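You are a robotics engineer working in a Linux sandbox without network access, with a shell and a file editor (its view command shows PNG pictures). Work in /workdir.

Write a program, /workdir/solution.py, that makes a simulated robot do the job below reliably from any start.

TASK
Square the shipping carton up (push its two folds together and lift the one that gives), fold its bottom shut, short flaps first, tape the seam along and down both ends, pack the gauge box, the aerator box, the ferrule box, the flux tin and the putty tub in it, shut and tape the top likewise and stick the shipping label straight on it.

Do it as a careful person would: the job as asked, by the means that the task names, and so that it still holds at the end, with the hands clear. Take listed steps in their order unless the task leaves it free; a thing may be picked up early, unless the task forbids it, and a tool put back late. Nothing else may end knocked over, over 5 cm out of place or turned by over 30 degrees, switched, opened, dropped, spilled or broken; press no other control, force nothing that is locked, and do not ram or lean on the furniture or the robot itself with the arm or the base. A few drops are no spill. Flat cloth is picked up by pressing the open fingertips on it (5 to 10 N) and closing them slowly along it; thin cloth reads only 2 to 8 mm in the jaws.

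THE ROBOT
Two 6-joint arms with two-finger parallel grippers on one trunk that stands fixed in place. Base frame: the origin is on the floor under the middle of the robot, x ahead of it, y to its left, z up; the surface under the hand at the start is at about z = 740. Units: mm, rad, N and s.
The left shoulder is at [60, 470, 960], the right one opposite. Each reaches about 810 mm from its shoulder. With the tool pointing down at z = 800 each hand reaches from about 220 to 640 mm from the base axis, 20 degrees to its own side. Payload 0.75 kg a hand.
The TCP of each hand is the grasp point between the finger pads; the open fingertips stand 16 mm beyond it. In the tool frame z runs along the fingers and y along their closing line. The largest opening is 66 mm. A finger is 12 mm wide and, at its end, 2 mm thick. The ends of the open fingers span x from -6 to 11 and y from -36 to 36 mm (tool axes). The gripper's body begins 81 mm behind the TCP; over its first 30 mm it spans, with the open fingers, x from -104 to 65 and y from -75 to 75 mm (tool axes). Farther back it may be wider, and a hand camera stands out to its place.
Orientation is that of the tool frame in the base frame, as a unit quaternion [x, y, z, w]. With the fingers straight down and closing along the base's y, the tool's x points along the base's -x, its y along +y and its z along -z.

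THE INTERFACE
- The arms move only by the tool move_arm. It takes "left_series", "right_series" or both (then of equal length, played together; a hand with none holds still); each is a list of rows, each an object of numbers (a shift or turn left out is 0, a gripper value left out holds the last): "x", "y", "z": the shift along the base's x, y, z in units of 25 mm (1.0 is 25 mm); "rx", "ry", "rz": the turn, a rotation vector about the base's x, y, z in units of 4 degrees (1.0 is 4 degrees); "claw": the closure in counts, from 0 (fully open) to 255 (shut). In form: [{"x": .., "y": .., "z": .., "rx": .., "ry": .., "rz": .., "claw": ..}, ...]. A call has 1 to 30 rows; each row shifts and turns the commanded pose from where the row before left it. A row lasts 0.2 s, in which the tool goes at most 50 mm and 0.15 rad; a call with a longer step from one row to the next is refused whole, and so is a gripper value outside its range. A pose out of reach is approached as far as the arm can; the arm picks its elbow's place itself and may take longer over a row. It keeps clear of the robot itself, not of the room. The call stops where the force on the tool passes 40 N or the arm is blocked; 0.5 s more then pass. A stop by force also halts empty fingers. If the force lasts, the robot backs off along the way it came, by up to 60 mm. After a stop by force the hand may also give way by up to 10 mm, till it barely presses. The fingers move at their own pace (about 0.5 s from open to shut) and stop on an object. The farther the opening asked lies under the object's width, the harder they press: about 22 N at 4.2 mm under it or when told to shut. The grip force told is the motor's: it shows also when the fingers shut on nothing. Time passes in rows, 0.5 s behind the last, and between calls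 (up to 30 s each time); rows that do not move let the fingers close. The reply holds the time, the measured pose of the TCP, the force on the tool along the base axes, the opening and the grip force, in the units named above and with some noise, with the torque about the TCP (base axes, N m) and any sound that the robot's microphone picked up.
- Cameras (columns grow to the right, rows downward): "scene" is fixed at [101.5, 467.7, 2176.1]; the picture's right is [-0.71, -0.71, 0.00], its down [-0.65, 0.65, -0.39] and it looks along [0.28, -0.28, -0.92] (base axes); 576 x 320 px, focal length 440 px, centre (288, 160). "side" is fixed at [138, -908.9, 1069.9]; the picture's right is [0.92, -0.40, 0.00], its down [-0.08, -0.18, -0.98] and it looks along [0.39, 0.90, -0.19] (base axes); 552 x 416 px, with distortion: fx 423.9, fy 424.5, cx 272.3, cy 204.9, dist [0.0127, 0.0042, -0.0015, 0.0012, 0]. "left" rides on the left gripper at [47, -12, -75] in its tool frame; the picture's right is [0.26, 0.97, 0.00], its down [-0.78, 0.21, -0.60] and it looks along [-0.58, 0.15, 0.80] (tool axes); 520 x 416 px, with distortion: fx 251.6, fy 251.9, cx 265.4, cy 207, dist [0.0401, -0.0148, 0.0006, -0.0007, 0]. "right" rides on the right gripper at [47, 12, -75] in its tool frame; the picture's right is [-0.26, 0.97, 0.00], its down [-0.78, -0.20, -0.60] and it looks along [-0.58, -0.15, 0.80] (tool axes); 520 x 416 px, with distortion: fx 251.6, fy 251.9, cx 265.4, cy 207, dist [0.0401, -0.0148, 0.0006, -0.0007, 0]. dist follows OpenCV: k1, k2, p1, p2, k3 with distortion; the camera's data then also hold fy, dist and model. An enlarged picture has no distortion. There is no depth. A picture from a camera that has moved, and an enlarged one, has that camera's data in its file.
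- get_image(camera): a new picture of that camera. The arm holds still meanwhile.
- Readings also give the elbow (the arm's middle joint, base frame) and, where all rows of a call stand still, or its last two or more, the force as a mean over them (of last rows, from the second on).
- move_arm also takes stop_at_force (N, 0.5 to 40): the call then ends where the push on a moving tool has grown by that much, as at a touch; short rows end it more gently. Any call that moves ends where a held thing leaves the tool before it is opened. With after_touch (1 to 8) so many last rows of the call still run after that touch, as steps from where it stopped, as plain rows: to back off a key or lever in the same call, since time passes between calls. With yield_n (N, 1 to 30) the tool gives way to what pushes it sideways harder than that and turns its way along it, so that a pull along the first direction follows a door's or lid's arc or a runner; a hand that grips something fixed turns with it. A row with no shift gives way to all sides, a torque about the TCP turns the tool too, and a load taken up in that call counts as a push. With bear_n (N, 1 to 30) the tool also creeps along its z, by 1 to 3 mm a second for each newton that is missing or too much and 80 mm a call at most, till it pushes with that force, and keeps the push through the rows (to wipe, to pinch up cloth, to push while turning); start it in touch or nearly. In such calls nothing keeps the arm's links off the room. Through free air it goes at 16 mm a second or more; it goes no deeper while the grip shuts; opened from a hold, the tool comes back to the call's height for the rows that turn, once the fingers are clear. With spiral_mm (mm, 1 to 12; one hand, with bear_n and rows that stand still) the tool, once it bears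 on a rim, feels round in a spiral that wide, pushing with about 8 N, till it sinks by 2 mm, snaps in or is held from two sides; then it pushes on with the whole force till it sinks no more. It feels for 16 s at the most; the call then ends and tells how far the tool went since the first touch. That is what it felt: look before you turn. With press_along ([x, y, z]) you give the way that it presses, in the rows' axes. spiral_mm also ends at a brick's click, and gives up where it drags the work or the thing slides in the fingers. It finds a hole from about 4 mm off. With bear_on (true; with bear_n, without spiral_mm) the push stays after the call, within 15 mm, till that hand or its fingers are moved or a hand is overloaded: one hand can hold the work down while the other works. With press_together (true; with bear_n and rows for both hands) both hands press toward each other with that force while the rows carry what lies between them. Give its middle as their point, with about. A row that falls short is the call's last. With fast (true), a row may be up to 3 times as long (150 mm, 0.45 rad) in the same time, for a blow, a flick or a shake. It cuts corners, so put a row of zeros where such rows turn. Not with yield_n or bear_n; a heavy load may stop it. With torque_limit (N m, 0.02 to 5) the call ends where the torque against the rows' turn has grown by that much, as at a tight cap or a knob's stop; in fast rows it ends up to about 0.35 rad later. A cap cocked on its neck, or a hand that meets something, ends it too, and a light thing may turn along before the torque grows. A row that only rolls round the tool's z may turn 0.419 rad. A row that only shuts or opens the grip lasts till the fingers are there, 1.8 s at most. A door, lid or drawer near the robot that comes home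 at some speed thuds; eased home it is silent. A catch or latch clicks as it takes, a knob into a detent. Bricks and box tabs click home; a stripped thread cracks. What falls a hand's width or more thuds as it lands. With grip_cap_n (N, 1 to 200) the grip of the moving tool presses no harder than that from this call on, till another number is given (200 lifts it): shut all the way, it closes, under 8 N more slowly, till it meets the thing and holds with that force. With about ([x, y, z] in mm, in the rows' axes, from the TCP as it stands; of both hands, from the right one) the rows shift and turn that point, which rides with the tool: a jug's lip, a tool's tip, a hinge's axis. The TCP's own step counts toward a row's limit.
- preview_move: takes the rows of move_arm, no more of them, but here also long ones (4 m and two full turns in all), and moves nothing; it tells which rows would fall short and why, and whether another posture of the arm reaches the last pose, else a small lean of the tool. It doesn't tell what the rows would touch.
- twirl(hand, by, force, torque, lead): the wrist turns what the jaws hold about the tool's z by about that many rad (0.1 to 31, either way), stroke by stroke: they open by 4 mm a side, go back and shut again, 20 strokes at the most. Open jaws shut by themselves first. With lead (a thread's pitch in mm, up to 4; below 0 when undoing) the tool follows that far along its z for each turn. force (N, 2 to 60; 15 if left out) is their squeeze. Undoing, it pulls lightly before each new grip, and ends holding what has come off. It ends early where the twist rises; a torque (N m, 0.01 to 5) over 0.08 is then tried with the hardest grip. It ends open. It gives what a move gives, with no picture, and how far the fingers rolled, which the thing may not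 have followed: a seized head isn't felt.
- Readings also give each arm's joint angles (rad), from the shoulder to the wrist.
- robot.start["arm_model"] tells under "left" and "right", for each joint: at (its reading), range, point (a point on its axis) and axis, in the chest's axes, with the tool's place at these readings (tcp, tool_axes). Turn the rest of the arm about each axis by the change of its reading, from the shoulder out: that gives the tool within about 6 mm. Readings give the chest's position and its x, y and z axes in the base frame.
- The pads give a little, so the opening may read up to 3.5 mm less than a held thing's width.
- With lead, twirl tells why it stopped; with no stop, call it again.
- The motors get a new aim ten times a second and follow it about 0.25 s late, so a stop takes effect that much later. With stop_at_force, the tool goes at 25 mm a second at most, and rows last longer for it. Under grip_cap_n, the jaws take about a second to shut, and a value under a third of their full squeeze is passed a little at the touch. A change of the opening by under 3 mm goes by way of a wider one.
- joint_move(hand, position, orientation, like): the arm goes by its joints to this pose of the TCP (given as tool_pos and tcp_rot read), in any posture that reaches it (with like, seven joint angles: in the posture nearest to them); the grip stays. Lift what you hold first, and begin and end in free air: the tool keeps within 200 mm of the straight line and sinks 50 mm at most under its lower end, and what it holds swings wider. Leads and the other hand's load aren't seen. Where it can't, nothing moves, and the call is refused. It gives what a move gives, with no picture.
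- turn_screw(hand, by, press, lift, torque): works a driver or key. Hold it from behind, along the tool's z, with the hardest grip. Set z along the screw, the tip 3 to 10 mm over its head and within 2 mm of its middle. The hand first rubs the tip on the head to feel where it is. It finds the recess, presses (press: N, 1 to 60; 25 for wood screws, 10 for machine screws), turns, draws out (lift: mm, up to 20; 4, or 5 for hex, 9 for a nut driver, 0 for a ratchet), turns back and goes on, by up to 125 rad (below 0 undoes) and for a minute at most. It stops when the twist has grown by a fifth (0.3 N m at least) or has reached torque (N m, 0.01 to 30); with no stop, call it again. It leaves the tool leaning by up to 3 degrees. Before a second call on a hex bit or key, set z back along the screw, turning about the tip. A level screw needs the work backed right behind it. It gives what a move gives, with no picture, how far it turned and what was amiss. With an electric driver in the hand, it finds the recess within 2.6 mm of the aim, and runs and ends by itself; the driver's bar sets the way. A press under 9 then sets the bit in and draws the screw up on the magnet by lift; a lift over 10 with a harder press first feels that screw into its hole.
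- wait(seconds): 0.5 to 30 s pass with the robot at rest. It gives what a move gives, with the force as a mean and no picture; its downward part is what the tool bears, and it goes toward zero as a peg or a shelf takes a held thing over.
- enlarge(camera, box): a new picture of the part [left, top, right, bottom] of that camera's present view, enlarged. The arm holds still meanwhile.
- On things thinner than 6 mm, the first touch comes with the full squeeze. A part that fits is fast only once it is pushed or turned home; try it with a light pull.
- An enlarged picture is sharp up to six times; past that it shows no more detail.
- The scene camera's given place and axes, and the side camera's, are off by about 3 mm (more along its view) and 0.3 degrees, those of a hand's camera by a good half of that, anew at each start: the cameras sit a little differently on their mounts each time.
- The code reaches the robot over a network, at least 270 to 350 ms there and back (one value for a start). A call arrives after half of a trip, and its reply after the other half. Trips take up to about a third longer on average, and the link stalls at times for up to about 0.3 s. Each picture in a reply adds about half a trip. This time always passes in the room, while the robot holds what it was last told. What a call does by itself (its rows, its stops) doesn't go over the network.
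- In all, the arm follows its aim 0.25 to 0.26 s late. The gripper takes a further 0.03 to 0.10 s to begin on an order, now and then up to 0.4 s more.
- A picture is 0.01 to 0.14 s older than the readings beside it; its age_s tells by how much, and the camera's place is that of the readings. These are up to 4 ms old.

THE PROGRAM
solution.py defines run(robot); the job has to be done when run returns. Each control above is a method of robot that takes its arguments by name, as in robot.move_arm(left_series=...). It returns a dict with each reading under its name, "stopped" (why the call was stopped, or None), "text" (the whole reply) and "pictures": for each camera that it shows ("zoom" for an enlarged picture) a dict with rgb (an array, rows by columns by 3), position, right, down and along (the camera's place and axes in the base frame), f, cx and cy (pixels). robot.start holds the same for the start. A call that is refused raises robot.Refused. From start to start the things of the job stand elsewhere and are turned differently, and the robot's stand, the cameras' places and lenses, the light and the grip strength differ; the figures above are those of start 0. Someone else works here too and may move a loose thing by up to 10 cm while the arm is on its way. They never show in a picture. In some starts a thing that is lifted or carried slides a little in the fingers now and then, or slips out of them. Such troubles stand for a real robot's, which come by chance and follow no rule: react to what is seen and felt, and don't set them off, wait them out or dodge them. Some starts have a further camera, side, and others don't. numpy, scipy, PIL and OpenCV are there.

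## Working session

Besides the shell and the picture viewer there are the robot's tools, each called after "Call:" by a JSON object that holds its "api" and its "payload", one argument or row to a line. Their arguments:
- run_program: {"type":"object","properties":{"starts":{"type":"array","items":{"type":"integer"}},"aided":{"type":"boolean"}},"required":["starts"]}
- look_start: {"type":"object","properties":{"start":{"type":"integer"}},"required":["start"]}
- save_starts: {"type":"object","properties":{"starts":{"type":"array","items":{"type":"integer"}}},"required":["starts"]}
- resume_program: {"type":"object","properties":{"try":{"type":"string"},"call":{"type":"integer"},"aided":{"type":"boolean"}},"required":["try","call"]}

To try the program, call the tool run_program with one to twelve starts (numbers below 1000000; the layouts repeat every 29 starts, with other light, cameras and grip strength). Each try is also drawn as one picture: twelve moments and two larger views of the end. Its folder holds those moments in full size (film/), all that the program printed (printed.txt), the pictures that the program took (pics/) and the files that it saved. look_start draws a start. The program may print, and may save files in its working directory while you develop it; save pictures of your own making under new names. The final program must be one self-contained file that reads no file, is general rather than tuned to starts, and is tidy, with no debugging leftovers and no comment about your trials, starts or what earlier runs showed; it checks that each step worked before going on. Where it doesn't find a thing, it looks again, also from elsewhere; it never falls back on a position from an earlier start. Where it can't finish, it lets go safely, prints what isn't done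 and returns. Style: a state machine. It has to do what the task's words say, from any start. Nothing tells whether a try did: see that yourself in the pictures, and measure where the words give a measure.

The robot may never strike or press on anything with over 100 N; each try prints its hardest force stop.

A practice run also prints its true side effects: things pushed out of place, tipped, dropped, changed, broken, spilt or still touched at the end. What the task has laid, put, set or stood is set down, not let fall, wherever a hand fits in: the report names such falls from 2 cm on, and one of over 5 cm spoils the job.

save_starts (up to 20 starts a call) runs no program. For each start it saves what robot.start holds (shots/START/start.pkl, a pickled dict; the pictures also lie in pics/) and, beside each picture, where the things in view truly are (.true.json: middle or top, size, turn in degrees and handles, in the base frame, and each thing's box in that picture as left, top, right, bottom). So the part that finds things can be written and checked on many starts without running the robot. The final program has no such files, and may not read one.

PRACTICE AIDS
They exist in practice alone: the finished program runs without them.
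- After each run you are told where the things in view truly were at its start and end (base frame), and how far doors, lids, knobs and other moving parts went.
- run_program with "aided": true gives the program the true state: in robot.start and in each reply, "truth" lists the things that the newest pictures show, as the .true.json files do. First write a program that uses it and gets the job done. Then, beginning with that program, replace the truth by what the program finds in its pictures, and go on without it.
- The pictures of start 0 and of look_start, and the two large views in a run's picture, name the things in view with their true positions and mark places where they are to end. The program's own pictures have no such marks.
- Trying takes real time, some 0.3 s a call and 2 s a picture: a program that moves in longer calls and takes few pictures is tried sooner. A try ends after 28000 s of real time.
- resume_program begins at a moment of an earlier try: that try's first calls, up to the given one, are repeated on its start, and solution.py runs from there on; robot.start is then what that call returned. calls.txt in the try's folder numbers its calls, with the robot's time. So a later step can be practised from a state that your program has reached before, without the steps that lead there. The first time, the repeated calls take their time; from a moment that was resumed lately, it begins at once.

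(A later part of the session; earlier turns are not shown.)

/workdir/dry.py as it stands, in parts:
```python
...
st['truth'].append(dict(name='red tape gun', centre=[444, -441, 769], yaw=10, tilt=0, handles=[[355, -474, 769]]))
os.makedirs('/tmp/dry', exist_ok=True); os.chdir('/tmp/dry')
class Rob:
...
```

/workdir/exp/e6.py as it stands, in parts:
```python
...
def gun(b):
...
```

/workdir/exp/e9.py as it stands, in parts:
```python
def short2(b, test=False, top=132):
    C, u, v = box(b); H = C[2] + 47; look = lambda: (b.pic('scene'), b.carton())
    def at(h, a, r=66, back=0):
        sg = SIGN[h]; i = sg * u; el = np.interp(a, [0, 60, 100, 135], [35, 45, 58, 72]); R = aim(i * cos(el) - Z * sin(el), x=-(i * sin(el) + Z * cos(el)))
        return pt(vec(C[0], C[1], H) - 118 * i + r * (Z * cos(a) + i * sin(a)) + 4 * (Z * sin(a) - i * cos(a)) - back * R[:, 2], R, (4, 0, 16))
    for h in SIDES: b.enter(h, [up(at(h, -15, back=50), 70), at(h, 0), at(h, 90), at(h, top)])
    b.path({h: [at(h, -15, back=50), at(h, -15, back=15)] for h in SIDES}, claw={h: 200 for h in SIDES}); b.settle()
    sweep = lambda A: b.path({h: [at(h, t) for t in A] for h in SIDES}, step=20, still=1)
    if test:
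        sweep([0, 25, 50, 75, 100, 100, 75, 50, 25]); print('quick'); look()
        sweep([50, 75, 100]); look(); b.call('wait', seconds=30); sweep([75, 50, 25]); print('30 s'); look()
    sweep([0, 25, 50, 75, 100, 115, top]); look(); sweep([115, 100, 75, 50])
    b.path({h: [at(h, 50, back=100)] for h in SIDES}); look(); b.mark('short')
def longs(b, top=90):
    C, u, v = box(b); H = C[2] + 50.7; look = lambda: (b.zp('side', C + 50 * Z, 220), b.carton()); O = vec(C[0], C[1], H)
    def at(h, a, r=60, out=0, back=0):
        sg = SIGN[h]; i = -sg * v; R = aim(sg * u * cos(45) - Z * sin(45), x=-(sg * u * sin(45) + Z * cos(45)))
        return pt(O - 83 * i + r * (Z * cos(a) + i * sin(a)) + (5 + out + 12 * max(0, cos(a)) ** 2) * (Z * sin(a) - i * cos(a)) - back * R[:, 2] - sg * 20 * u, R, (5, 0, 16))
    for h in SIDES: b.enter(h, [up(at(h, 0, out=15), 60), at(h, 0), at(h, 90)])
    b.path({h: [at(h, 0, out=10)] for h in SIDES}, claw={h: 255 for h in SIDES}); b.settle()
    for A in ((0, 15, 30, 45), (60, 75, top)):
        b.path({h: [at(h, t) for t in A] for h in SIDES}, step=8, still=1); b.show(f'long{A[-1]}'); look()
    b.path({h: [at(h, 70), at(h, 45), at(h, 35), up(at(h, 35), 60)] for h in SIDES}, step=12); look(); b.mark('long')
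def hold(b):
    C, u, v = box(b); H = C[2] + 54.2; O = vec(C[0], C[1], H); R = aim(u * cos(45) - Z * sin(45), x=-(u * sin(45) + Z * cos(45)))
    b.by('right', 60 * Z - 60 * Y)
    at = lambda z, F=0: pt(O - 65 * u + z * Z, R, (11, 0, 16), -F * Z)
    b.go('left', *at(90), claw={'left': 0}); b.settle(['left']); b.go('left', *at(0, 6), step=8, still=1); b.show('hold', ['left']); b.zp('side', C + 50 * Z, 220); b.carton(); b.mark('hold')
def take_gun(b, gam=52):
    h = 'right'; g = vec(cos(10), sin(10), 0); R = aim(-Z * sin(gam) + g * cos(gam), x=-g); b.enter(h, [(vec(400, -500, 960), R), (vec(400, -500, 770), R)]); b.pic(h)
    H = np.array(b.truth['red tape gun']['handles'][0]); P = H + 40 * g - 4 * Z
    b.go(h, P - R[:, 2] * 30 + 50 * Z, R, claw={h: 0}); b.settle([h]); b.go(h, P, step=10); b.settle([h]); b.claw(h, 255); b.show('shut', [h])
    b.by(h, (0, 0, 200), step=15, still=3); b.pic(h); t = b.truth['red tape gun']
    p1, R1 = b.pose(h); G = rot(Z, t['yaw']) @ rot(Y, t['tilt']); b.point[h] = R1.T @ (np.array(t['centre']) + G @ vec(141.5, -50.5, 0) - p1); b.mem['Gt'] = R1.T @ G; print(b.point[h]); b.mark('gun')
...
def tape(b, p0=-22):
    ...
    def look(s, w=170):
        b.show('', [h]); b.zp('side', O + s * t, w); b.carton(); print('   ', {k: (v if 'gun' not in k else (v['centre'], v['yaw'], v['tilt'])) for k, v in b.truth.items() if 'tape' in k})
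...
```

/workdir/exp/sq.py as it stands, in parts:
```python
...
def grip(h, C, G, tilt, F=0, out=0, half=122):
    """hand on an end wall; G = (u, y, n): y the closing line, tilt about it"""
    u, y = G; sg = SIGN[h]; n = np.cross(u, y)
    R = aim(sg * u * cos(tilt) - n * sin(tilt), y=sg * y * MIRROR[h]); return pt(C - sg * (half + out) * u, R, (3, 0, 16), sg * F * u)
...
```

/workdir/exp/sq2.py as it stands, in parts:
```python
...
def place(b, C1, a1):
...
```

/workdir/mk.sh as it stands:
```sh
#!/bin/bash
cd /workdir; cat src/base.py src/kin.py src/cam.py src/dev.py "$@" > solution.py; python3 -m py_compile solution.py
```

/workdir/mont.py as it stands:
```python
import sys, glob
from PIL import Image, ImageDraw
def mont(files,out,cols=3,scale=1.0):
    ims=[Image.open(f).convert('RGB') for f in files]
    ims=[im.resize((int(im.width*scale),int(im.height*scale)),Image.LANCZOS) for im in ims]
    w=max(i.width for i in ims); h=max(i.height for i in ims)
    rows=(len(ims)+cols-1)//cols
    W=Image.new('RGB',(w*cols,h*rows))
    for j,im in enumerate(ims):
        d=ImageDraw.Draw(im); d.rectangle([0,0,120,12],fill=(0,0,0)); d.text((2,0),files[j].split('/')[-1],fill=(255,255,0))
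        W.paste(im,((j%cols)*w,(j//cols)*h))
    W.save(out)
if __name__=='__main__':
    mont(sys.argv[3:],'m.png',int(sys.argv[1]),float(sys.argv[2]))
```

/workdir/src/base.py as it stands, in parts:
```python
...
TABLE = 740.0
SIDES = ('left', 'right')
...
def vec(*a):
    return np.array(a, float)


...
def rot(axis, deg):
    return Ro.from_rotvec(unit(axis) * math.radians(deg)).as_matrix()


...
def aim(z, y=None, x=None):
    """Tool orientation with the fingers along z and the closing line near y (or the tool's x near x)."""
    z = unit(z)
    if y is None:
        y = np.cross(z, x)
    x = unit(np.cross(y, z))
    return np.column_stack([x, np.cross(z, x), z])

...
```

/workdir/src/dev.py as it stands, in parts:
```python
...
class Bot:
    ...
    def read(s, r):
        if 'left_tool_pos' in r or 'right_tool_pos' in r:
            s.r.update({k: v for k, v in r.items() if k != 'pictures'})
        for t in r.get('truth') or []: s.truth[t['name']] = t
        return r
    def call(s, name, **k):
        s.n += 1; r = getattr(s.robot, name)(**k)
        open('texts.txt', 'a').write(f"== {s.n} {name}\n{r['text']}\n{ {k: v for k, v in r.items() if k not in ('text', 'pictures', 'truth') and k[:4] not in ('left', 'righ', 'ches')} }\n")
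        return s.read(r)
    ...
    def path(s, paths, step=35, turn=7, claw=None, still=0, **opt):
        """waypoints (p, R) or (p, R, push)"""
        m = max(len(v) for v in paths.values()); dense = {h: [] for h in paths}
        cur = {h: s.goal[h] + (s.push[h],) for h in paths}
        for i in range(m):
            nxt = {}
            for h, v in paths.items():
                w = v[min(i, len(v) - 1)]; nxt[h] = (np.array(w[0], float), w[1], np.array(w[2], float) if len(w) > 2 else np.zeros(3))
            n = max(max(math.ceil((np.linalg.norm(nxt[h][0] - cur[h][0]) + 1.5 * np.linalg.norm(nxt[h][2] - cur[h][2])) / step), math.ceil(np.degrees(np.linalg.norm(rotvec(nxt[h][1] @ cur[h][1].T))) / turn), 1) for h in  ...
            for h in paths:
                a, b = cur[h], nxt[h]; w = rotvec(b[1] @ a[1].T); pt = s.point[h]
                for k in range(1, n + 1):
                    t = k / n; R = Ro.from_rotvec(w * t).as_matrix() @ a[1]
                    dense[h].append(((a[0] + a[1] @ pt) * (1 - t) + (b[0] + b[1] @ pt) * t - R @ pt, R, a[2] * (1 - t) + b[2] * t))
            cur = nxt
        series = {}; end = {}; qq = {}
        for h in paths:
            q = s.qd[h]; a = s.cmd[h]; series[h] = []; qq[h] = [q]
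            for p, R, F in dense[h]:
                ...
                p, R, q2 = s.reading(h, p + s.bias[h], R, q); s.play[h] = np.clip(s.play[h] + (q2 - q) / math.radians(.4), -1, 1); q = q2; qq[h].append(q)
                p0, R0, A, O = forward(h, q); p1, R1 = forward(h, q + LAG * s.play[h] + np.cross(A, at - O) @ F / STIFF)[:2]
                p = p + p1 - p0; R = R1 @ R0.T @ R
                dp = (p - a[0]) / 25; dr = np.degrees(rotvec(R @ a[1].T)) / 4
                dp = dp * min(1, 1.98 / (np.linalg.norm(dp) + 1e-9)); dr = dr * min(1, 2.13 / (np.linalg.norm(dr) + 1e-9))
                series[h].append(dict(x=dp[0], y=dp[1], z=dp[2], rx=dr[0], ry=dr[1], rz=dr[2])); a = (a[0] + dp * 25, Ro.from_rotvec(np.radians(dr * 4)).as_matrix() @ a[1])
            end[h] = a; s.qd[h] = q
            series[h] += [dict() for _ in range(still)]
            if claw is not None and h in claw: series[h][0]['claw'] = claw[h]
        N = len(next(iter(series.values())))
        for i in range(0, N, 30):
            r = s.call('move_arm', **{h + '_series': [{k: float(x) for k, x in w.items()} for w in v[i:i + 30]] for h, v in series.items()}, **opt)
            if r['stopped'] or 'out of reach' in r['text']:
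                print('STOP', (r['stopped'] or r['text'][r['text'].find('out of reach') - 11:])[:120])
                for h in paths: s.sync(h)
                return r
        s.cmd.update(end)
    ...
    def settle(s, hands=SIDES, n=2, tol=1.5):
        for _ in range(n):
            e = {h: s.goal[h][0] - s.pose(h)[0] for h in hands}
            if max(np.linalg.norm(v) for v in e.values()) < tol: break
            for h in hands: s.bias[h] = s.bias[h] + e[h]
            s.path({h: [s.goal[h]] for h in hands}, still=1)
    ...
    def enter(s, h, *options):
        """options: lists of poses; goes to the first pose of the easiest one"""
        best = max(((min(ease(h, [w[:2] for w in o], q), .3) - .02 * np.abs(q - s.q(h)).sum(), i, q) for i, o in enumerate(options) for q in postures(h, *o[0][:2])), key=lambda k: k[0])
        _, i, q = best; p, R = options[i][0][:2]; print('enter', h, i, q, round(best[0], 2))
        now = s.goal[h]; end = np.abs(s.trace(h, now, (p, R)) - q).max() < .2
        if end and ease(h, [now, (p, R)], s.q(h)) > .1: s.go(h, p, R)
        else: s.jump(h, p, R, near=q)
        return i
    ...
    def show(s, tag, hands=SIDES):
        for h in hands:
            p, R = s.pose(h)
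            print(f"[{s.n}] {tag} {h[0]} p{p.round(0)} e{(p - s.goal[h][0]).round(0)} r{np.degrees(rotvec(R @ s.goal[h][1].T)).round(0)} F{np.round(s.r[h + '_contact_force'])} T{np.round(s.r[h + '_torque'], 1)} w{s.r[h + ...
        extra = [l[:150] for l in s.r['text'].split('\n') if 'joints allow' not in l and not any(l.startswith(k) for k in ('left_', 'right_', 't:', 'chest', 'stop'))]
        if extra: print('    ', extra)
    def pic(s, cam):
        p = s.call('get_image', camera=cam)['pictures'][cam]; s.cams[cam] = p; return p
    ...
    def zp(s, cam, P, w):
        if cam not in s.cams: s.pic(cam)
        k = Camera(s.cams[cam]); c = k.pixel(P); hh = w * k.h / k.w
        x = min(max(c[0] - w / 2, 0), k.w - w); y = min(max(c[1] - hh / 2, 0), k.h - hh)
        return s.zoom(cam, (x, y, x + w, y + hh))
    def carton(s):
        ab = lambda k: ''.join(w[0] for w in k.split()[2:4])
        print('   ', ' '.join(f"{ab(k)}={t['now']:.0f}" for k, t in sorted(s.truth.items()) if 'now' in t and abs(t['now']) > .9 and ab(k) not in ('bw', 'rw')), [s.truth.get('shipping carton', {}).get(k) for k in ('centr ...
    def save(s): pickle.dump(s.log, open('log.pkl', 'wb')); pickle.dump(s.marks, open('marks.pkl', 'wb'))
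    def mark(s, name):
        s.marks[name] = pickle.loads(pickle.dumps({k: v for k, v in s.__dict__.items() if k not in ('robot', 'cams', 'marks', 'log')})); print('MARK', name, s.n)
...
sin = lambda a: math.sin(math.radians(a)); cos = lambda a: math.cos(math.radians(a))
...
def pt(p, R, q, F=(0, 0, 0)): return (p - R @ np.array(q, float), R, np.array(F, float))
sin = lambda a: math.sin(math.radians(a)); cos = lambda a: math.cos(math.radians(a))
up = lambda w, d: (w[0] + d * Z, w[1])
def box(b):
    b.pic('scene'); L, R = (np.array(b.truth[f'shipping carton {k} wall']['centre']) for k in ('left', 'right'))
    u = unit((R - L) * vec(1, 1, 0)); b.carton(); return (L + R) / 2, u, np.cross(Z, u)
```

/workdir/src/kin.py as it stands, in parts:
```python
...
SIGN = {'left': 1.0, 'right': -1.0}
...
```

View /workdir/m.png

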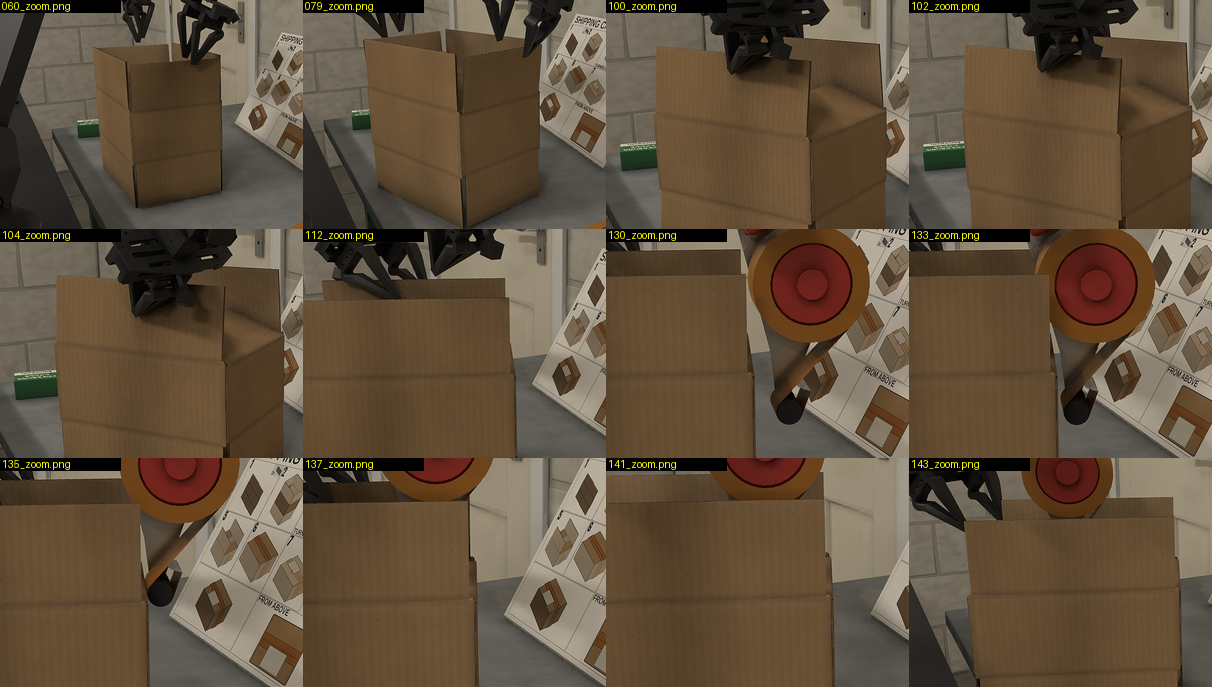

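```bash
cd /workdir; ls runs/017_start15/pics/*zoom.png | xargs -n1 basename | tr '\n' ' '; d=runs/017_start15; python3 mont.py 3 0.8 $d/pics/135_zoom.png $d/pics/141_zoom.png $(ls $d/pics/*zoom.png | tail -3) $d/film/$(ls $d/film | tail -1); ls $d/film
```

```text
060_zoom.png 079_zoom.png 100_zoom.png 102_zoom.png 104_zoom.png 112_zoom.png 130_zoom.png 133_zoom.png 135_zoom.png 137_zoom.png 141_zoom.png 143_zoom.png 145_zoom.png 147_zoom.png 150_zoom.png 151_zoom.png 00_0s.png
01_19s.png
02_67s.png
03_84s.png
04_102s.png
05_119s.png
06_135s.png
07_155s.png
08_168s.png
09_196s.png
10_230s.png
11_259s.png
```

View /workdir/m.png

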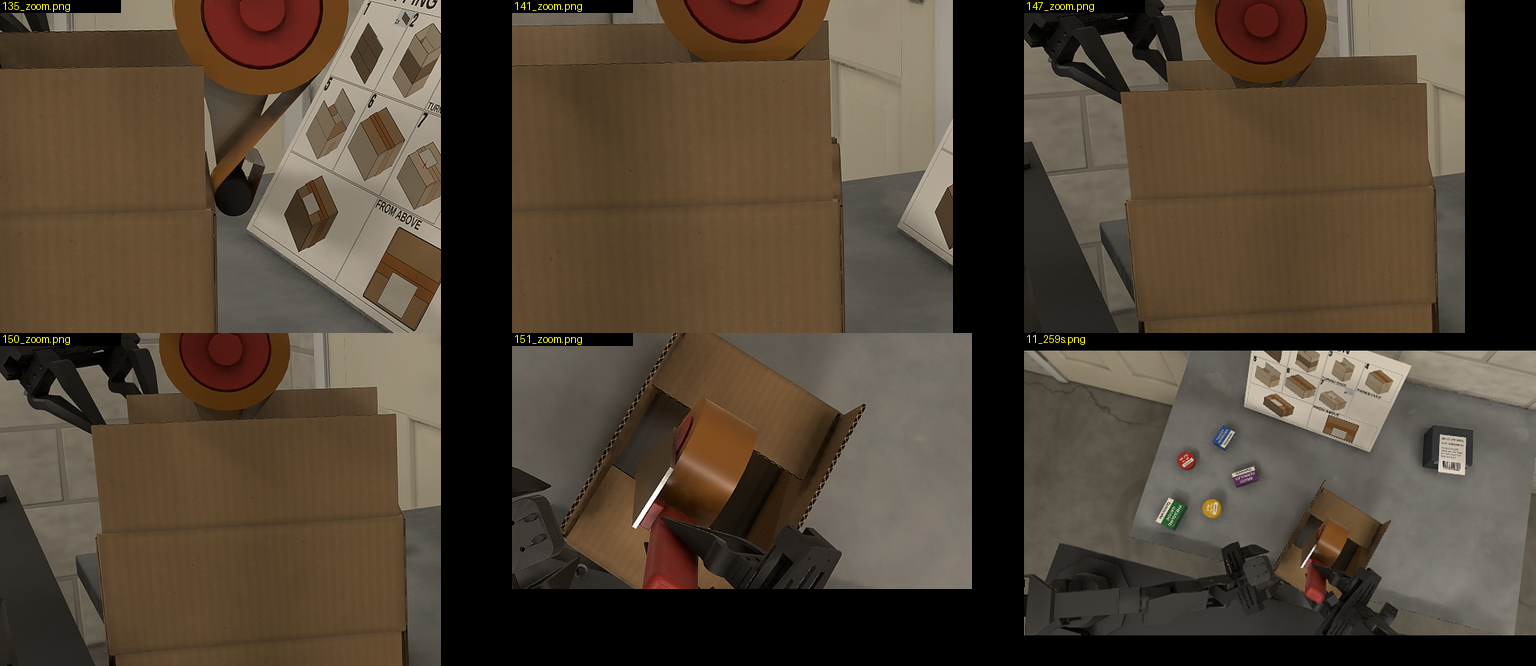

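```bash
cd /workdir
python3 - <<'EOF'
s=open('exp/e9.py').read()
a=s.index("    if test:"); c=s.index("    b.path({h: [at(h, 50, back=100)]")
s=s[:a]+"""    sweep([0, 25, 50, 75])
    for n in (1, 1, 2, 4):
        sweep([100, 115, top]); look()
        for i in range(n): b.call('wait', seconds=30)
        sweep([115, 100, 75, 55]); print('held', n); look()
        if min(b.truth[f'shipping carton {h} bottom flap']['now'] for h in SIDES) > 88.5: break
"""+s[c:]
s=s.replace("    b.path({h: [at(h, 70), at(h, 45), at(h, 35), up(at(h, 35), 60)]","""    for n in (1, 3):
        b.path({h: [at(h, 60), at(h, 75), at(h, top)] for h in SIDES} if n > 1 else {h: [at(h, top)] for h in SIDES}, step=10)
        for i in range(n): b.call('wait', seconds=30)
        b.path({h: [at(h, 70), at(h, 45)] for h in SIDES}, step=12); print('held', n); b.pic('scene'); b.carton()
    b.path({h: [at(h, 35), up(at(h, 35), 60)]""")
open('exp/e9.py','w').write(s)
EOF
cat > exp/e10.py <<'EOF'
def run(robot):
    global RESUME
    RESUME = ('016_start15', 'upright') if not DRY else None; b = Bot(robot)
    try:
        place(b, vec(390, -140, TABLE), -57); short2(b, top=124); longs(b); hold(b); take_gun(b, 52); tape(b, -25)
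    finally: b.save()
DRY = False
EOF
sed -i "s/^os.makedirs/st['truth'] += [dict(name=f'shipping carton {h} bottom flap', now=90) for h in ('left', 'right')]\nos.makedirs/" dry.py
./mk.sh exp/sq2.py exp/e9.py exp/e10.py; BOX=390,-140,876 YAW=-57 python3 dry.py 15 85 2>&1 | grep -v "{'red"
```

```text
enter left 0 [ 0.43 -0.13  1.69  0.31  1.57 -0.51] 0.2
enter right 0 [ 0.74 -0.26  1.81 -0.21  1.35  1.74] 0.26
MARK placed 14
enter left 0 [ 1.16 -0.05  1.79 -0.3   0.46  0.37] 0.05
enter right 0 [ 0.06  0.64  0.77  0.96  2.08 -1.74] 0.05
held 1
MARK short 27
enter left 0 [ 0.88  0.65  0.79  0.1   0.92 -0.14] 0.25
enter right 0 [ 0.37 -0.02  1.78  0.76  1.58 -1.85] 0.26
held 1
held 3
MARK long 48
MARK hold 54
enter right 0 [-0.23 -0.32  2.4   0.53  0.5  -0.8 ] 0.01
JUMP right [ 374.69 -471.68  838.92] [-0.17 -0.13  2.61  1.41  0.22 -1.68] [-0.13 -0.03  2.66  2.22  0.24 -2.47]
JUMP right [ 384.44 -470.38  760.12] [-0.11  0.36  2.61  2.84  0.51 -3.09] [-0.12  0.37  2.63 -0.31 -0.49  0.03]
[-142.15  -34.16  122.48]
MARK gun 65
enter right 0 [ 0.57 -0.2   1.96  2.57 -0.5   0.15] 0.12
MARK half 77
```

Call:
{"api": "resume_program", "payload": {
  "try": "016_start15",
  "call": 45,
  "aided": true
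}}

```text
start 15: the program ran to its end; ended at 672 s after 112 calls; force stops 1, the hardest at 40 N; side effects: sold carton left is still touched; sold gun is still touched; picture: runs/018_start15/film.png
truly, at the start (base frame, mm): shipping carton middle [488.0, -7.0, 742.0], turned -87.0 degrees; gauge box middle [335.0, 358.0, 758.0], turned 168.0 degrees; shipping carton inside top [443.0, -10.0, 828.0], turned -87.0 degrees; aerator box middle [601.0, 275.0, 755.0], turned -17.0 degrees; ferrule box middle [498.0, 234.0, 754.0], turned 122.0 degrees; flux tin middle [503.0, 367.0, 752.0], turned -37.0 degrees; putty tub middle [379.0, 246.0, 759.0], turned 8.0 degrees; shipping label middle [698.0, -391.0, 815.0], turned -83.0 degrees; shipping carton front bottom flap middle [394.0, -12.0, 742.0], turned to 0.0 degrees (shut 90.0, open 0.0); shipping carton left bottom flap middle [396.0, 23.0, 749.0], turned to 0.0 degrees (shut 90.0, open 0.0); shipping carton back bottom flap middle [402.0, -182.0, 752.0], turned to 0.0 degrees (shut 90.0, open 0.0); shipping carton left wall middle [486.0, 28.0, 749.0], turned to 2.0 degrees (shut 90.0, open 0.0); shipping carton right bottom flap middle [408.0, -217.0, 745.0], turned to -0.0 degrees (shut 90.0, open 0.0); shipping carton back wall middle [496.0, -177.0, 752.0], turned to 178.0 degrees (shut 90.0, open 0.0); shipping carton right wall middle [498.0, -212.0, 745.0], turned to 2.0 degrees (shut 90.0, open 0.0); shipping carton left top flap middle [576.0, 32.0, 749.0], turned to 0.0 degrees (shut 90.0, open 0.0)
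truly, at the end (base frame, mm): shipping carton middle [297.0, -259.0, 876.0], turned -5.0 degrees; gauge box middle [335.0, 358.0, 758.0], turned 168.0 degrees; shipping carton inside top [304.0, -173.0, 921.0], turned -5.0 degrees; aerator box middle [601.0, 275.0, 755.0], turned -17.0 degrees; ferrule box middle [498.0, 180.0, 754.0], turned 124.0 degrees; flux tin middle [503.0, 367.0, 752.0], turned -37.0 degrees; putty tub middle [379.0, 246.0, 759.0], turned 8.0 degrees; shipping label middle [698.0, -391.0, 815.0], turned -83.0 degrees; red tape gun middle [171.0, -273.0, 1087.0], turned -75.0 degrees; shipping carton back bottom flap middle [317.0, -88.0, 970.0], turned to 1.3 degrees (shut 90.0, open 0.0); shipping carton left bottom flap middle [227.0, -168.0, 935.0], turned to 74.3 degrees (shut 90.0, open 0.0); shipping carton left wall middle [186.0, -163.0, 876.0], turned to 88.0 degrees (shut 90.0, open 0.0); shipping carton front bottom flap middle [297.0, -258.0, 970.0], turned to 1.5 degrees (shut 90.0, open 0.0); shipping carton back wall middle [317.0, -87.0, 876.0], turned to 92.0 degrees (shut 90.0, open 0.0); shipping carton right bottom flap middle [387.0, -178.0, 936.0], turned to 72.4 degrees (shut 90.0, open 0.0); shipping carton left top flap middle [185.0, -163.0, 786.0], turned to -0.1 degrees (shut 90.0, open 0.0)
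truly, parts that move: shipping carton front bottom flap turns from 90 (shut) to 0 (open) degrees: 0 at the start, 0 to 9.2 on the way, 1.5 at the end; shipping carton left bottom flap turns from 90 (shut) to 0 (open) degrees: 0 at the start, -16.3 to 124.9 on the way, 74.3 at the end; shipping carton back bottom flap turns from 90 (shut) to 0 (open) degrees: 0 at the start, -0.1 to 8.1 on the way, 1.3 at the end; shipping carton left wall turns from 90 (shut) to 0 (open) degrees: 2 at the start, 2 to 90.2 on the way, 88 at the end; shipping carton right bottom flap turns from 90 (shut) to 0 (open) degrees: -0 at the start, -16.9 to 120.8 on the way, 72.4 at the end; shipping carton back wall turns from 90 (shut) to 0 (open) degrees: 178 at the start, 89.8 to 178 on the way, 92 at the end; shipping carton right wall turns from 90 (shut) to 0 (open) degrees: 2 at the start, 2 to 90.2 on the way, 88.4 at the end; shipping carton left top flap turns from 90 (shut) to 0 (open) degrees: 0 at the start, -0.3 to 0 on the way, -0.1 at the end
. -232. 1072.] e[ 2. -3. -1.] r[-3.  1. -3.] F[11. -9. -7.] T[-0.2 -0.2  0.1] w22.0
    bb=8 bt=5 fb=8 ft=1 lb=74 lw=88 rb=73 [[417.0, -278.0, 877.0], 47.0, 90]
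    {'red tape gun': ([484.0, -253.0, 1030.0], -35.0, 74)}
[139]  r p[ 407. -218. 1083.] e[-10.  13.  11.] r[-2.  2. -2.] F[14. -4.  2.] T[-0.5 -0.5  0.3] w22.3
    bb=8 bt=3 fb=9 ft=1 lb=74 lw=88 rb=73 [[394.0, -288.0, 876.0], 40.0, 90]
    {'red tape gun': ([442.0, -257.0, 1058.0], -65.0, 46)}
[141]  r p[ 395. -203. 1120.] e[-22.  28.   3.] r[-1.  5.  0.] F[ 1. -2. -9.] T[ 0.2  0.  -0. ] w21.8
    bb=6 bt=3 fb=4 ft=1 lb=74 lw=88 rb=73 [[391.0, -291.0, 876.0], 34.0, 90]
    {'red tape gun': ([429.0, -241.0, 1093.0], -65.0, 48)}
[143]  r p[ 327. -210. 1135.] e[-16.  23.   1.] r[-2.  3.  0.] F[ 9. -1.  0.] T[-0.1  0.1  0.2] w21.5
    bb=5 bt=4 fb=6 ft=1 lb=74 lw=88 rb=73 [[334.0, -297.0, 876.0], 13.0, 90]
    {'red tape gun': ([363.0, -248.0, 1108.0], -63.0, 51)}
MARK half 145
[146]  r p[ 294. -211. 1136.] e[-19.  24.   2.] r[-3.  3.  0.] F[ 6.  1. -0.] T[ 0.  0. -0.] w21.5
    bb=1 bt=4 fb=3 ft=1 lb=74 lw=88 rb=72 [[301.0, -291.0, 876.0], 1.0, 90]
    {'red tape gun': ([330.0, -249.0, 1109.0], -63.0, 51)}
[149]  r p[ 117. -217. 1128.] e[-23.  25.   6.] r[-3.  3. -0.] F[4. 4. 0.] T[0.3 0.2 0.1] w21.5
    bb=1 bt=4 fb=1 ft=1 lb=74 lw=88 rb=72 [[298.0, -283.0, 876.0], 1.0, 90]
    {'red tape gun': ([158.0, -252.0, 1106.0], -55.0, 56)}
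JUMP right [ 110.05 -216.41 1132.35] [ 1.64 -0.9   2.32 -0.53  0.88  3.  ] [ 1.69 -0.9   2.33  2.56 -0.85 -0.09]
STOP right hand out of reach, approached as far as the arm can: row 6 (row 6: joint 6 at its end (1 is at the shoulder); shor
[151]  r p[  98. -212. 1128.] e[0. 0. 0.] r[0. 0. 0.] F[8. 3. 1.] T[ 0.  -0.3  0.6] w21.5
     ['right hand out of reach, approached as far as the arm can: row 6 (row 6: joint 6 at its end (1 is at the shoulder); short by 5.0 mm and 0.017 rad)']
    bb=1 bt=4 fb=1 ft=1 lb=74 lw=88 rb=72 [[298.0, -281.0, 876.0], 0.0, 90]
    {'red tape gun': ([144.0, -243.0, 1109.0], -48.0, 59)}
[153]  r p[ 185. -241. 1067.] e[-1. -1. -4.] r[ 0.  2. -1.] F[-0.  2.  0.] T[ 0.2  0.  -0.2] w21.5
    bb=1 bt=4 fb=2 ft=1 lb=74 lw=88 rb=72 [[297.0, -259.0, 876.0], -5.0, 90]
    {'red tape gun': ([210.0, -276.0, 1029.0], -79.0, 53)}
[155]  r p[ 145. -243. 1127.] e[ 0. -1. -2.] r[ 0.  2. -2.] F[ 3. -2. -8.] T[0.3 0.1 0. ] w21.5
    bb=1 bt=4 fb=2 ft=1 lb=74 lw=88 rb=72 [[297.0, -259.0, 876.0], -5.0, 90]
    {'red tape gun': ([171.0, -273.0, 1087.0], -75.0, 59)}
```

```bash
cd /workdir; sed '/MARK gun/q' runs/018_start15/printed.txt | cut -c1-120 | grep -v enter
```

```text
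    lb=-5 lw=86 rb=-5 [[302.0, -25.0, 876.0], -89.0, 90]
[56] regrip l p[386. 103. 982.] e[-2.  1. -2.] r[ 1.  1. -0.] F[-2.  2. -0.] T[-0.1 -0.   0. ] w2.3
[56] regrip r p[ 389. -160.  984.] e[-2.  0. -1.] r[-1.  1. -0.] F[3. 3. 5.] T[-0.2  0.3  0.1] w2.6
    lb=-6 lw=90 rb=-5 [[316.0, -184.0, 876.0], -58.0, 90]
MARK placed 61
    lb=-6 lw=90 rb=-5 [[316.0, -184.0, 876.0], -58.0, 90]
    lb=123 lw=88 rb=117 [[317.0, -185.0, 876.0], -58.0, 90]
held 1
    lb=75 lw=88 rb=72 [[317.0, -184.0, 876.0], -58.0, 90]
    lb=123 lw=88 rb=121 [[317.0, -184.0, 876.0], -58.0, 90]
held 1
    lb=75 lw=88 rb=73 [[317.0, -183.0, 876.0], -58.0, 90]
    lb=122 lw=88 rb=120 [[316.0, -184.0, 876.0], -57.0, 90]
held 2
    lb=75 lw=88 rb=73 [[316.0, -183.0, 876.0], -57.0, 90]
    lb=124 lw=88 rb=120 [[315.0, -184.0, 876.0], -57.0, 90]
held 4
    lb=75 lw=88 rb=73 [[315.0, -184.0, 876.0], -57.0, 90]
    lb=75 lw=88 rb=73 [[315.0, -184.0, 876.0], -57.0, 90]
MARK short 94
    lb=75 lw=88 rb=73 [[315.0, -184.0, 876.0], -57.0, 90]
[101] long45 l p[ 472.  -48. 1007.] e[56. 41. 15.] r[ 2. -1.  5.] F[14.  3.  8.] T[ 0.   0.3 -0.6] w0.0
[101] long45 r p[ 362. -198. 1003.] e[-3. -9. 12.] r[-0.  1. -0.] F[-17. -18.  15.] T[-0.3 -0.6 -0.4] w0.0
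    bb=8 fb=9 ft=-9 lb=76 lw=90 rb=73 [[347.0, -178.0, 876.0], -51.0, 90]
STOP stopped in row 5 (right hand): the force on the tool passed its limit at 40 N (the readings are from after the stop
[103] long90 l p[ 483.  -38. 1008.] e[0. 0. 0.] r[0. 0. 0.] F[-3.  6.  0.] T[0.  0.1 0. ] w0.0
[103] long90 r p[ 375. -195. 1003.] e[0. 0. 0.] r[0. 0. 0.] F[ 1. -1.  2.] T[ 0.  -0.1 -0.2] w0.0
    bb=5 fb=6 lb=76 lw=89 rb=73 [[364.0, -178.0, 876.0], -45.0, 90]
STOP stopped in row 12 (left hand): the arm was blocked (hand on something outside); the commanded pose is now the measu
STOP stopped in row 11 (left hand): the arm was blocked (hand on something outside); the commanded pose is now the measu
held 1
    bb=6 fb=8 lb=75 lw=90 rb=73 [[388.0, -189.0, 876.0], -35.0, 90]
STOP stopped in row 13 (left hand): the arm was blocked (hand on something outside); the commanded pose is now the measu
STOP stopped in row 10 (left hand): the arm was blocked (hand on something outside); the commanded pose is now the measu
held 3
    bb=7 fb=8 lb=75 lw=90 rb=73 [[388.0, -191.0, 876.0], -35.0, 90]
    bb=8 fb=9 lb=75 lw=90 rb=73 [[357.0, -207.0, 955.0], -38.0, 93]
MARK long 116
    bb=8 fb=9 lb=75 lw=90 rb=73 [[357.0, -207.0, 955.0], -38.0, 93]
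[122] hold l p[ 353.  -90. 1011.] e[ -2.   6. -13.] r[2. 1. 0.] F[  3. -11.   2.] T[0.2 0.1 0. ] w65.6
    bt=4 ft=1 lb=74 lw=88 rb=72 [[337.0, -325.0, 876.0], 2.0, 90]
MARK hold 123
[130] shut r p[ 399. -508.  765.] e[ 1.  1. -0.] r[-1.  1. -0.] F[-4.  1.  4.] T[ 0.1  0.1 -0.1] w21.8
[-153.23  -32.92  122.9 ]
MARK gun 132
```

```bash
cd /workdir
python3 - <<'EOF'
s=open('src/dev.py').read()
s=s.replace('''"""waypoints (p, R) or (p, R, push)"""''','''"""waypoints (p, R), (p, R, push) or (p, R, push, gap)"""
        gaps = {h: {} for h in paths}; g0 = {h: s.r[h + '_gripper_width'] for h in paths}''')
s=s.replace('''                a, b = cur[h], nxt[h]; w = rotvec''','''                w = paths[h][min(i, len(paths[h]) - 1)]
                if len(w) > 3 and abs(w[3] - g0[h]) > 3:
                    k0 = max(1, min(n, int(abs(w[3] - g0[h]) / 5)))
                    for k in range(1, k0 + 1): gaps[h][len(dense[h]) + math.ceil(k * n / k0) - 1] = g0[h] + (w[3] - g0[h]) * k / k0
                    g0[h] = w[3]
                a, b = cur[h], nxt[h]; w = rotvec''')
s=s.replace('''            if claw is not None and h in claw''','''            for k, g in gaps[h].items(): series[h][k]['claw'] = round(255 * (1 - g / 66))
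            if claw is not None and h in claw''')
open('src/dev.py','w').write(s)
s=open('exp/e9.py').read()
open('exp/gun.py','w').write(s[s.index('def take_gun'):])
EOF
cat > exp/e11.py <<'EOF'
def ang(b, name): return b.truth[f'shipping carton {name} flap']['now']
def close(b, end='bottom'):
    C, u, v = box(b); O = vec(C[0], C[1], C[2] + 50.5); look = lambda: (b.zp('side', O, 200), b.carton())
    def tool(h, e):
        i = SIGN[h] * u; return aim(i * cos(e) - Z * sin(e), x=-(i * sin(e) + Z * cos(e)))
    def short(h, a, r=62, back=0, side=0, g=30):
        i = SIGN[h] * u; R = tool(h, np.interp(a, [0, 60, 110], [35, 45, 60]))
        return pt(O - 3.5 * Z - 116.5 * i + side * v + r * (Z * cos(a) + i * sin(a)) + 4 * (Z * sin(a) - i * cos(a)) - back * R[:, 2], R, (4, 0, 16)) + (g,)
    def finger(h, s, i, j, z, psi, g, e=42, inner=True, F=0):
        """s: side of the long flap; (i, j, z): the inner or outer fingertip from the corner"""
        R = rot(u, s * psi) @ tool(h, e); y = np.sign(R[:, 1] @ v) * s * (-1 if inner else 1) * g / 2
        return pt(O + SIGN[h] * (i - 116.5) * u + s * (83 - j) * v + z * Z, R, (11, y, 16), -F * Z) + (g,)
    L = lambda *a, **k: finger('left', -1, *a, **k); Rr = lambda *a, **k: finger('right', 1, *a, **k)
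    first = [Rr(38, 28, -7, 35, 66), Rr(38, 28, -7, 42, 30)]
    rest = [Rr(38, 38, 38, 42, 30, inner=False), Rr(38, 45, 32, 25, 66, inner=False), Rr(38, 50, 12, 5, 66, inner=False), Rr(38, 50, 3.5, 0, 66, inner=False, F=5)]
    second = [L(50, j, z, 0, 66, e=45, inner=False, F=F) for j, z, F in ((-25, 58, 0), (20, 58, 0), (42, 44, 0), (52, 22, 0), (50, 3.5, 8))]
    b.enter('left', [up(short('left', -15, back=50), 70), short('left', 0), short('left', 110)] + second); b.enter('right', [up(short('right', -15, back=50), 70), short('right', 0), short('right', 110)] + first + rest)
    b.path({h: [short(h, -15, back=50), short(h, -15, back=15)] for h in SIDES}); b.settle()
    b.path({h: [short(h, a) for a in (0, 25, 50, 75, 100, 115, 115, 100, 75)] for h in SIDES}, step=15)
    b.path({'left': [L(30, 28, 25, 0, 40, e=35, inner=False)], 'right': [Rr(-25, 80, 45, 0, 66), Rr(-25, 28, 30, 12, 66)]}); b.settle()
    b.path({'left': [L(25, 28, -9, 0, 40, e=35, inner=False, F=12)], 'right': [Rr(38, 28, 25, 12, 66), Rr(38, 28, -7, 12, 66)]}, step=6, still=1); b.show('down'); look()
    for w in first: b.path({'right': [w]}, step=4, turn=4, still=1); look()
    b.show('caught')
    if ang(b, 'back ' + end) < 25 and not DRY: return False
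    b.path({'right': rest[:2]}, step=6, turn=4, still=1); look()
    b.path({'right': rest[2:] + [Rr(38, 50, 3.5, 0, 16, inner=False, F=8)]}, step=6, turn=4, still=1); b.show('flat', ['right']); look()
    b.path({'left': [L(20, 28, 25, 0, 40, e=35, inner=False), L(-30, 28, 50, 0, 66, e=45, inner=False), L(-30, -25, 58, 0, 66, e=45, inner=False), second[0]]}, step=20)
    b.path({'left': second[1:]}, step=7, still=1); b.show('second', ['left']); look()
    if ang(b, 'front ' + end) < 80 and not DRY: return False
    b.path({'right': [Rr(20, 50, 60, 0, 16, inner=False), Rr(-100, 50, 100, 0, 66, inner=False)]}); look(); b.mark('hold'); return True
def run(robot):
    global RESUME
    RESUME = ('018_start15', 'placed') if not DRY else None; b = Bot(robot)
    try:
        if close(b): take_gun(b, 52); tape(b, -25)
    finally: b.save()
DRY = False
EOF
sed -i "s/for h in ('left', 'right')\]$/for h in ('left', 'right', 'front', 'back')]/" dry.py
./mk.sh exp/gun.py exp/e11.py; BOX=390,-140,876 YAW=-57 python3 dry.py 15 85 2>&1 | grep -v "{'red"
```

```text
enter left 0 [ 1.16 -0.04  1.79 -0.31  0.45  0.37] 0.07
enter right 0 [ 0.07  0.63  0.8   0.95  2.06 -1.76] 0.03
MARK hold 24
enter right 0 [-0.23 -0.32  2.4   0.53  0.5  -0.8 ] -0.02
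JUMP right [ 375.74 -471.73  838.95] [-0.17 -0.13  2.61  1.41  0.22 -1.67] [-0.13 -0.02  2.66  2.22  0.24 -2.47]
JUMP right [ 384.44 -470.33  760.13] [-0.11  0.36  2.61  2.84  0.51 -3.09] [-0.12  0.37  2.63 -0.31 -0.49  0.03]
[-142.15  -34.16  122.48]
MARK gun 35
enter right 0 [ 0.57 -0.2   1.96  2.57 -0.5   0.15] 0.12
MARK half 47
```

Call:
{"api": "resume_program", "payload": {
  "try": "018_start15",
  "call": 61,
  "aided": true
}}

```text
start 15: the program ran to its end; ended at 179 s after 17 calls; force stops 0; side effects: sold carton left bottom is still touched; sold carton back bottom is still touched; sold carton right bottom is still touched; picture: runs/019_start15/film.png
truly, at the start (base frame, mm): shipping carton middle [488.0, -7.0, 742.0], turned -87.0 degrees; gauge box middle [335.0, 358.0, 758.0], turned 168.0 degrees; shipping carton inside top [443.0, -10.0, 828.0], turned -87.0 degrees; aerator box middle [601.0, 275.0, 755.0], turned -17.0 degrees; ferrule box middle [498.0, 234.0, 754.0], turned 122.0 degrees; flux tin middle [503.0, 367.0, 752.0], turned -37.0 degrees; putty tub middle [379.0, 246.0, 759.0], turned 8.0 degrees; shipping label middle [698.0, -391.0, 815.0], turned -83.0 degrees; shipping carton front bottom flap middle [394.0, -12.0, 742.0], turned to 0.0 degrees (shut 90.0, open 0.0); shipping carton left bottom flap middle [396.0, 23.0, 749.0], turned to 0.0 degrees (shut 90.0, open 0.0); shipping carton back bottom flap middle [402.0, -182.0, 752.0], turned to 0.0 degrees (shut 90.0, open 0.0); shipping carton left wall middle [486.0, 28.0, 749.0], turned to 2.0 degrees (shut 90.0, open 0.0); shipping carton right bottom flap middle [408.0, -217.0, 745.0], turned to -0.0 degrees (shut 90.0, open 0.0);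 shipping carton back wall middle [496.0, -177.0, 752.0], turned to 178.0 degrees (shut 90.0, open 0.0); shipping carton right wall middle [498.0, -212.0, 745.0], turned to 2.0 degrees (shut 90.0, open 0.0); shipping carton left top flap middle [576.0, 32.0, 749.0], turned to 0.0 degrees (shut 90.0, open 0.0)
truly, at the end (base frame, mm): shipping carton middle [282.0, -171.0, 876.0], turned -59.0 degrees; gauge box middle [335.0, 358.0, 758.0], turned 168.0 degrees; shipping carton inside top [356.0, -125.0, 921.0], turned -59.0 degrees; aerator box middle [601.0, 275.0, 755.0], turned -17.0 degrees; ferrule box middle [498.0, 180.0, 754.0], turned 124.0 degrees; flux tin middle [503.0, 367.0, 752.0], turned -37.0 degrees; putty tub middle [379.0, 246.0, 759.0], turned 8.0 degrees; shipping label middle [698.0, -391.0, 815.0], turned -83.0 degrees; shipping carton left bottom flap middle [312.0, -51.0, 905.0], turned to 115.2 degrees (shut 90.0, open 0.0); shipping carton left wall middle [291.0, -18.0, 876.0], turned to 92.4 degrees (shut 90.0, open 0.0); shipping carton right bottom flap middle [398.0, -198.0, 950.0], turned to 51.8 degrees (shut 90.0, open 0.0); shipping carton right wall middle [418.0, -226.0, 876.0], turned to 92.4 degrees (shut 90.0, open 0.0); shipping carton front bottom flap middle [281.0, -171.0, 970.0], turned to -0.4 degrees (shut 90.0, open 0.0); shipping carton back bottom flap middle [424.0, -76.0, 970.0], turned to 3.9 degrees (shut 90.0, open 0.0); shipping carton back wall middle [426.0, -74.0, 877.0], turned to 87.6 degrees (shut 90.0, open 0.0); shipping carton left top flap middle [291.0, -18.0, 786.0], turned to -0.3 degrees (shut 90.0, open 0.0)
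truly, parts that move: shipping carton front bottom flap turns from 90 (shut) to 0 (open) degrees: 0 at the start, -0.4 to 0.2 on the way, -0.4 at the end; shipping carton left bottom flap turns from 90 (shut) to 0 (open) degrees: 0 at the start, -16.5 to 115.3 on the way, 115.2 at the end; shipping carton back bottom flap turns from 90 (shut) to 0 (open) degrees: 0 at the start, 0 to 3.9 on the way, 3.9 at the end; shipping carton left wall turns from 90 (shut) to 0 (open) degrees: 2 at the start, 2 to 92.4 on the way, 92.4 at the end; shipping carton right bottom flap turns from 90 (shut) to 0 (open) degrees: -0 at the start, -16.5 to 68.5 on the way, 51.8 at the end; shipping carton back wall turns from 90 (shut) to 0 (open) degrees: 178 at the start, 87.6 to 178 on the way, 87.6 at the end; shipping carton right wall turns from 90 (shut) to 0 (open) degrees: 2 at the start, 2 to 92.4 on the way, 92.4 at the end; shipping carton left top flap turns from 90 (shut) to 0 (open) degrees: 0 at the start, -0.3 to 0 on the way, -0.3 at the end
    lb=-6 lw=90 rb=-5 [[317.0, -185.0, 876.0], -58.0, 90]
enter left 0 [ 1.14 -0.04  1.79 -0.27  0.45  0.32] 0.03
enter right 0 [ 0.07  0.62  0.83  0.95  2.05 -1.76] 0.08
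[72] down l p[306. -68. 916.] e[ -2.   7. -20.] r[4. 2. 1.] F[-0. -1.  5.] T[-0.1  0.4 -0.1] w39.6
[72] down r p[ 504. -163.  955.] e[-1.  1. 10.] r[-0.  1. -0.] F[ 3. -1.  7.] T[-0.2  0.2  0.1] w65.6
    lb=115 lw=88 rb=56 [[295.0, -164.0, 876.0], -53.0, 90]
    lb=115 lw=88 rb=63 [[295.0, -164.0, 876.0], -53.0, 90]
    bb=4 lb=115 lw=92 rb=52 [[282.0, -171.0, 876.0], -59.0, 90]
[78] caught l p[303. -69. 916.] e[ -5.   6. -20.] r[3. 2. 1.] F[-1.  1.  7.] T[-0.1  0.3  0. ] w39.7
[78] caught r p[ 482. -183.  954.] e[ 2. -3. 11.] r[-0.  1. -1.] F[11.  2.  0.] T[-0.1  0.1  0. ] w30.6
```

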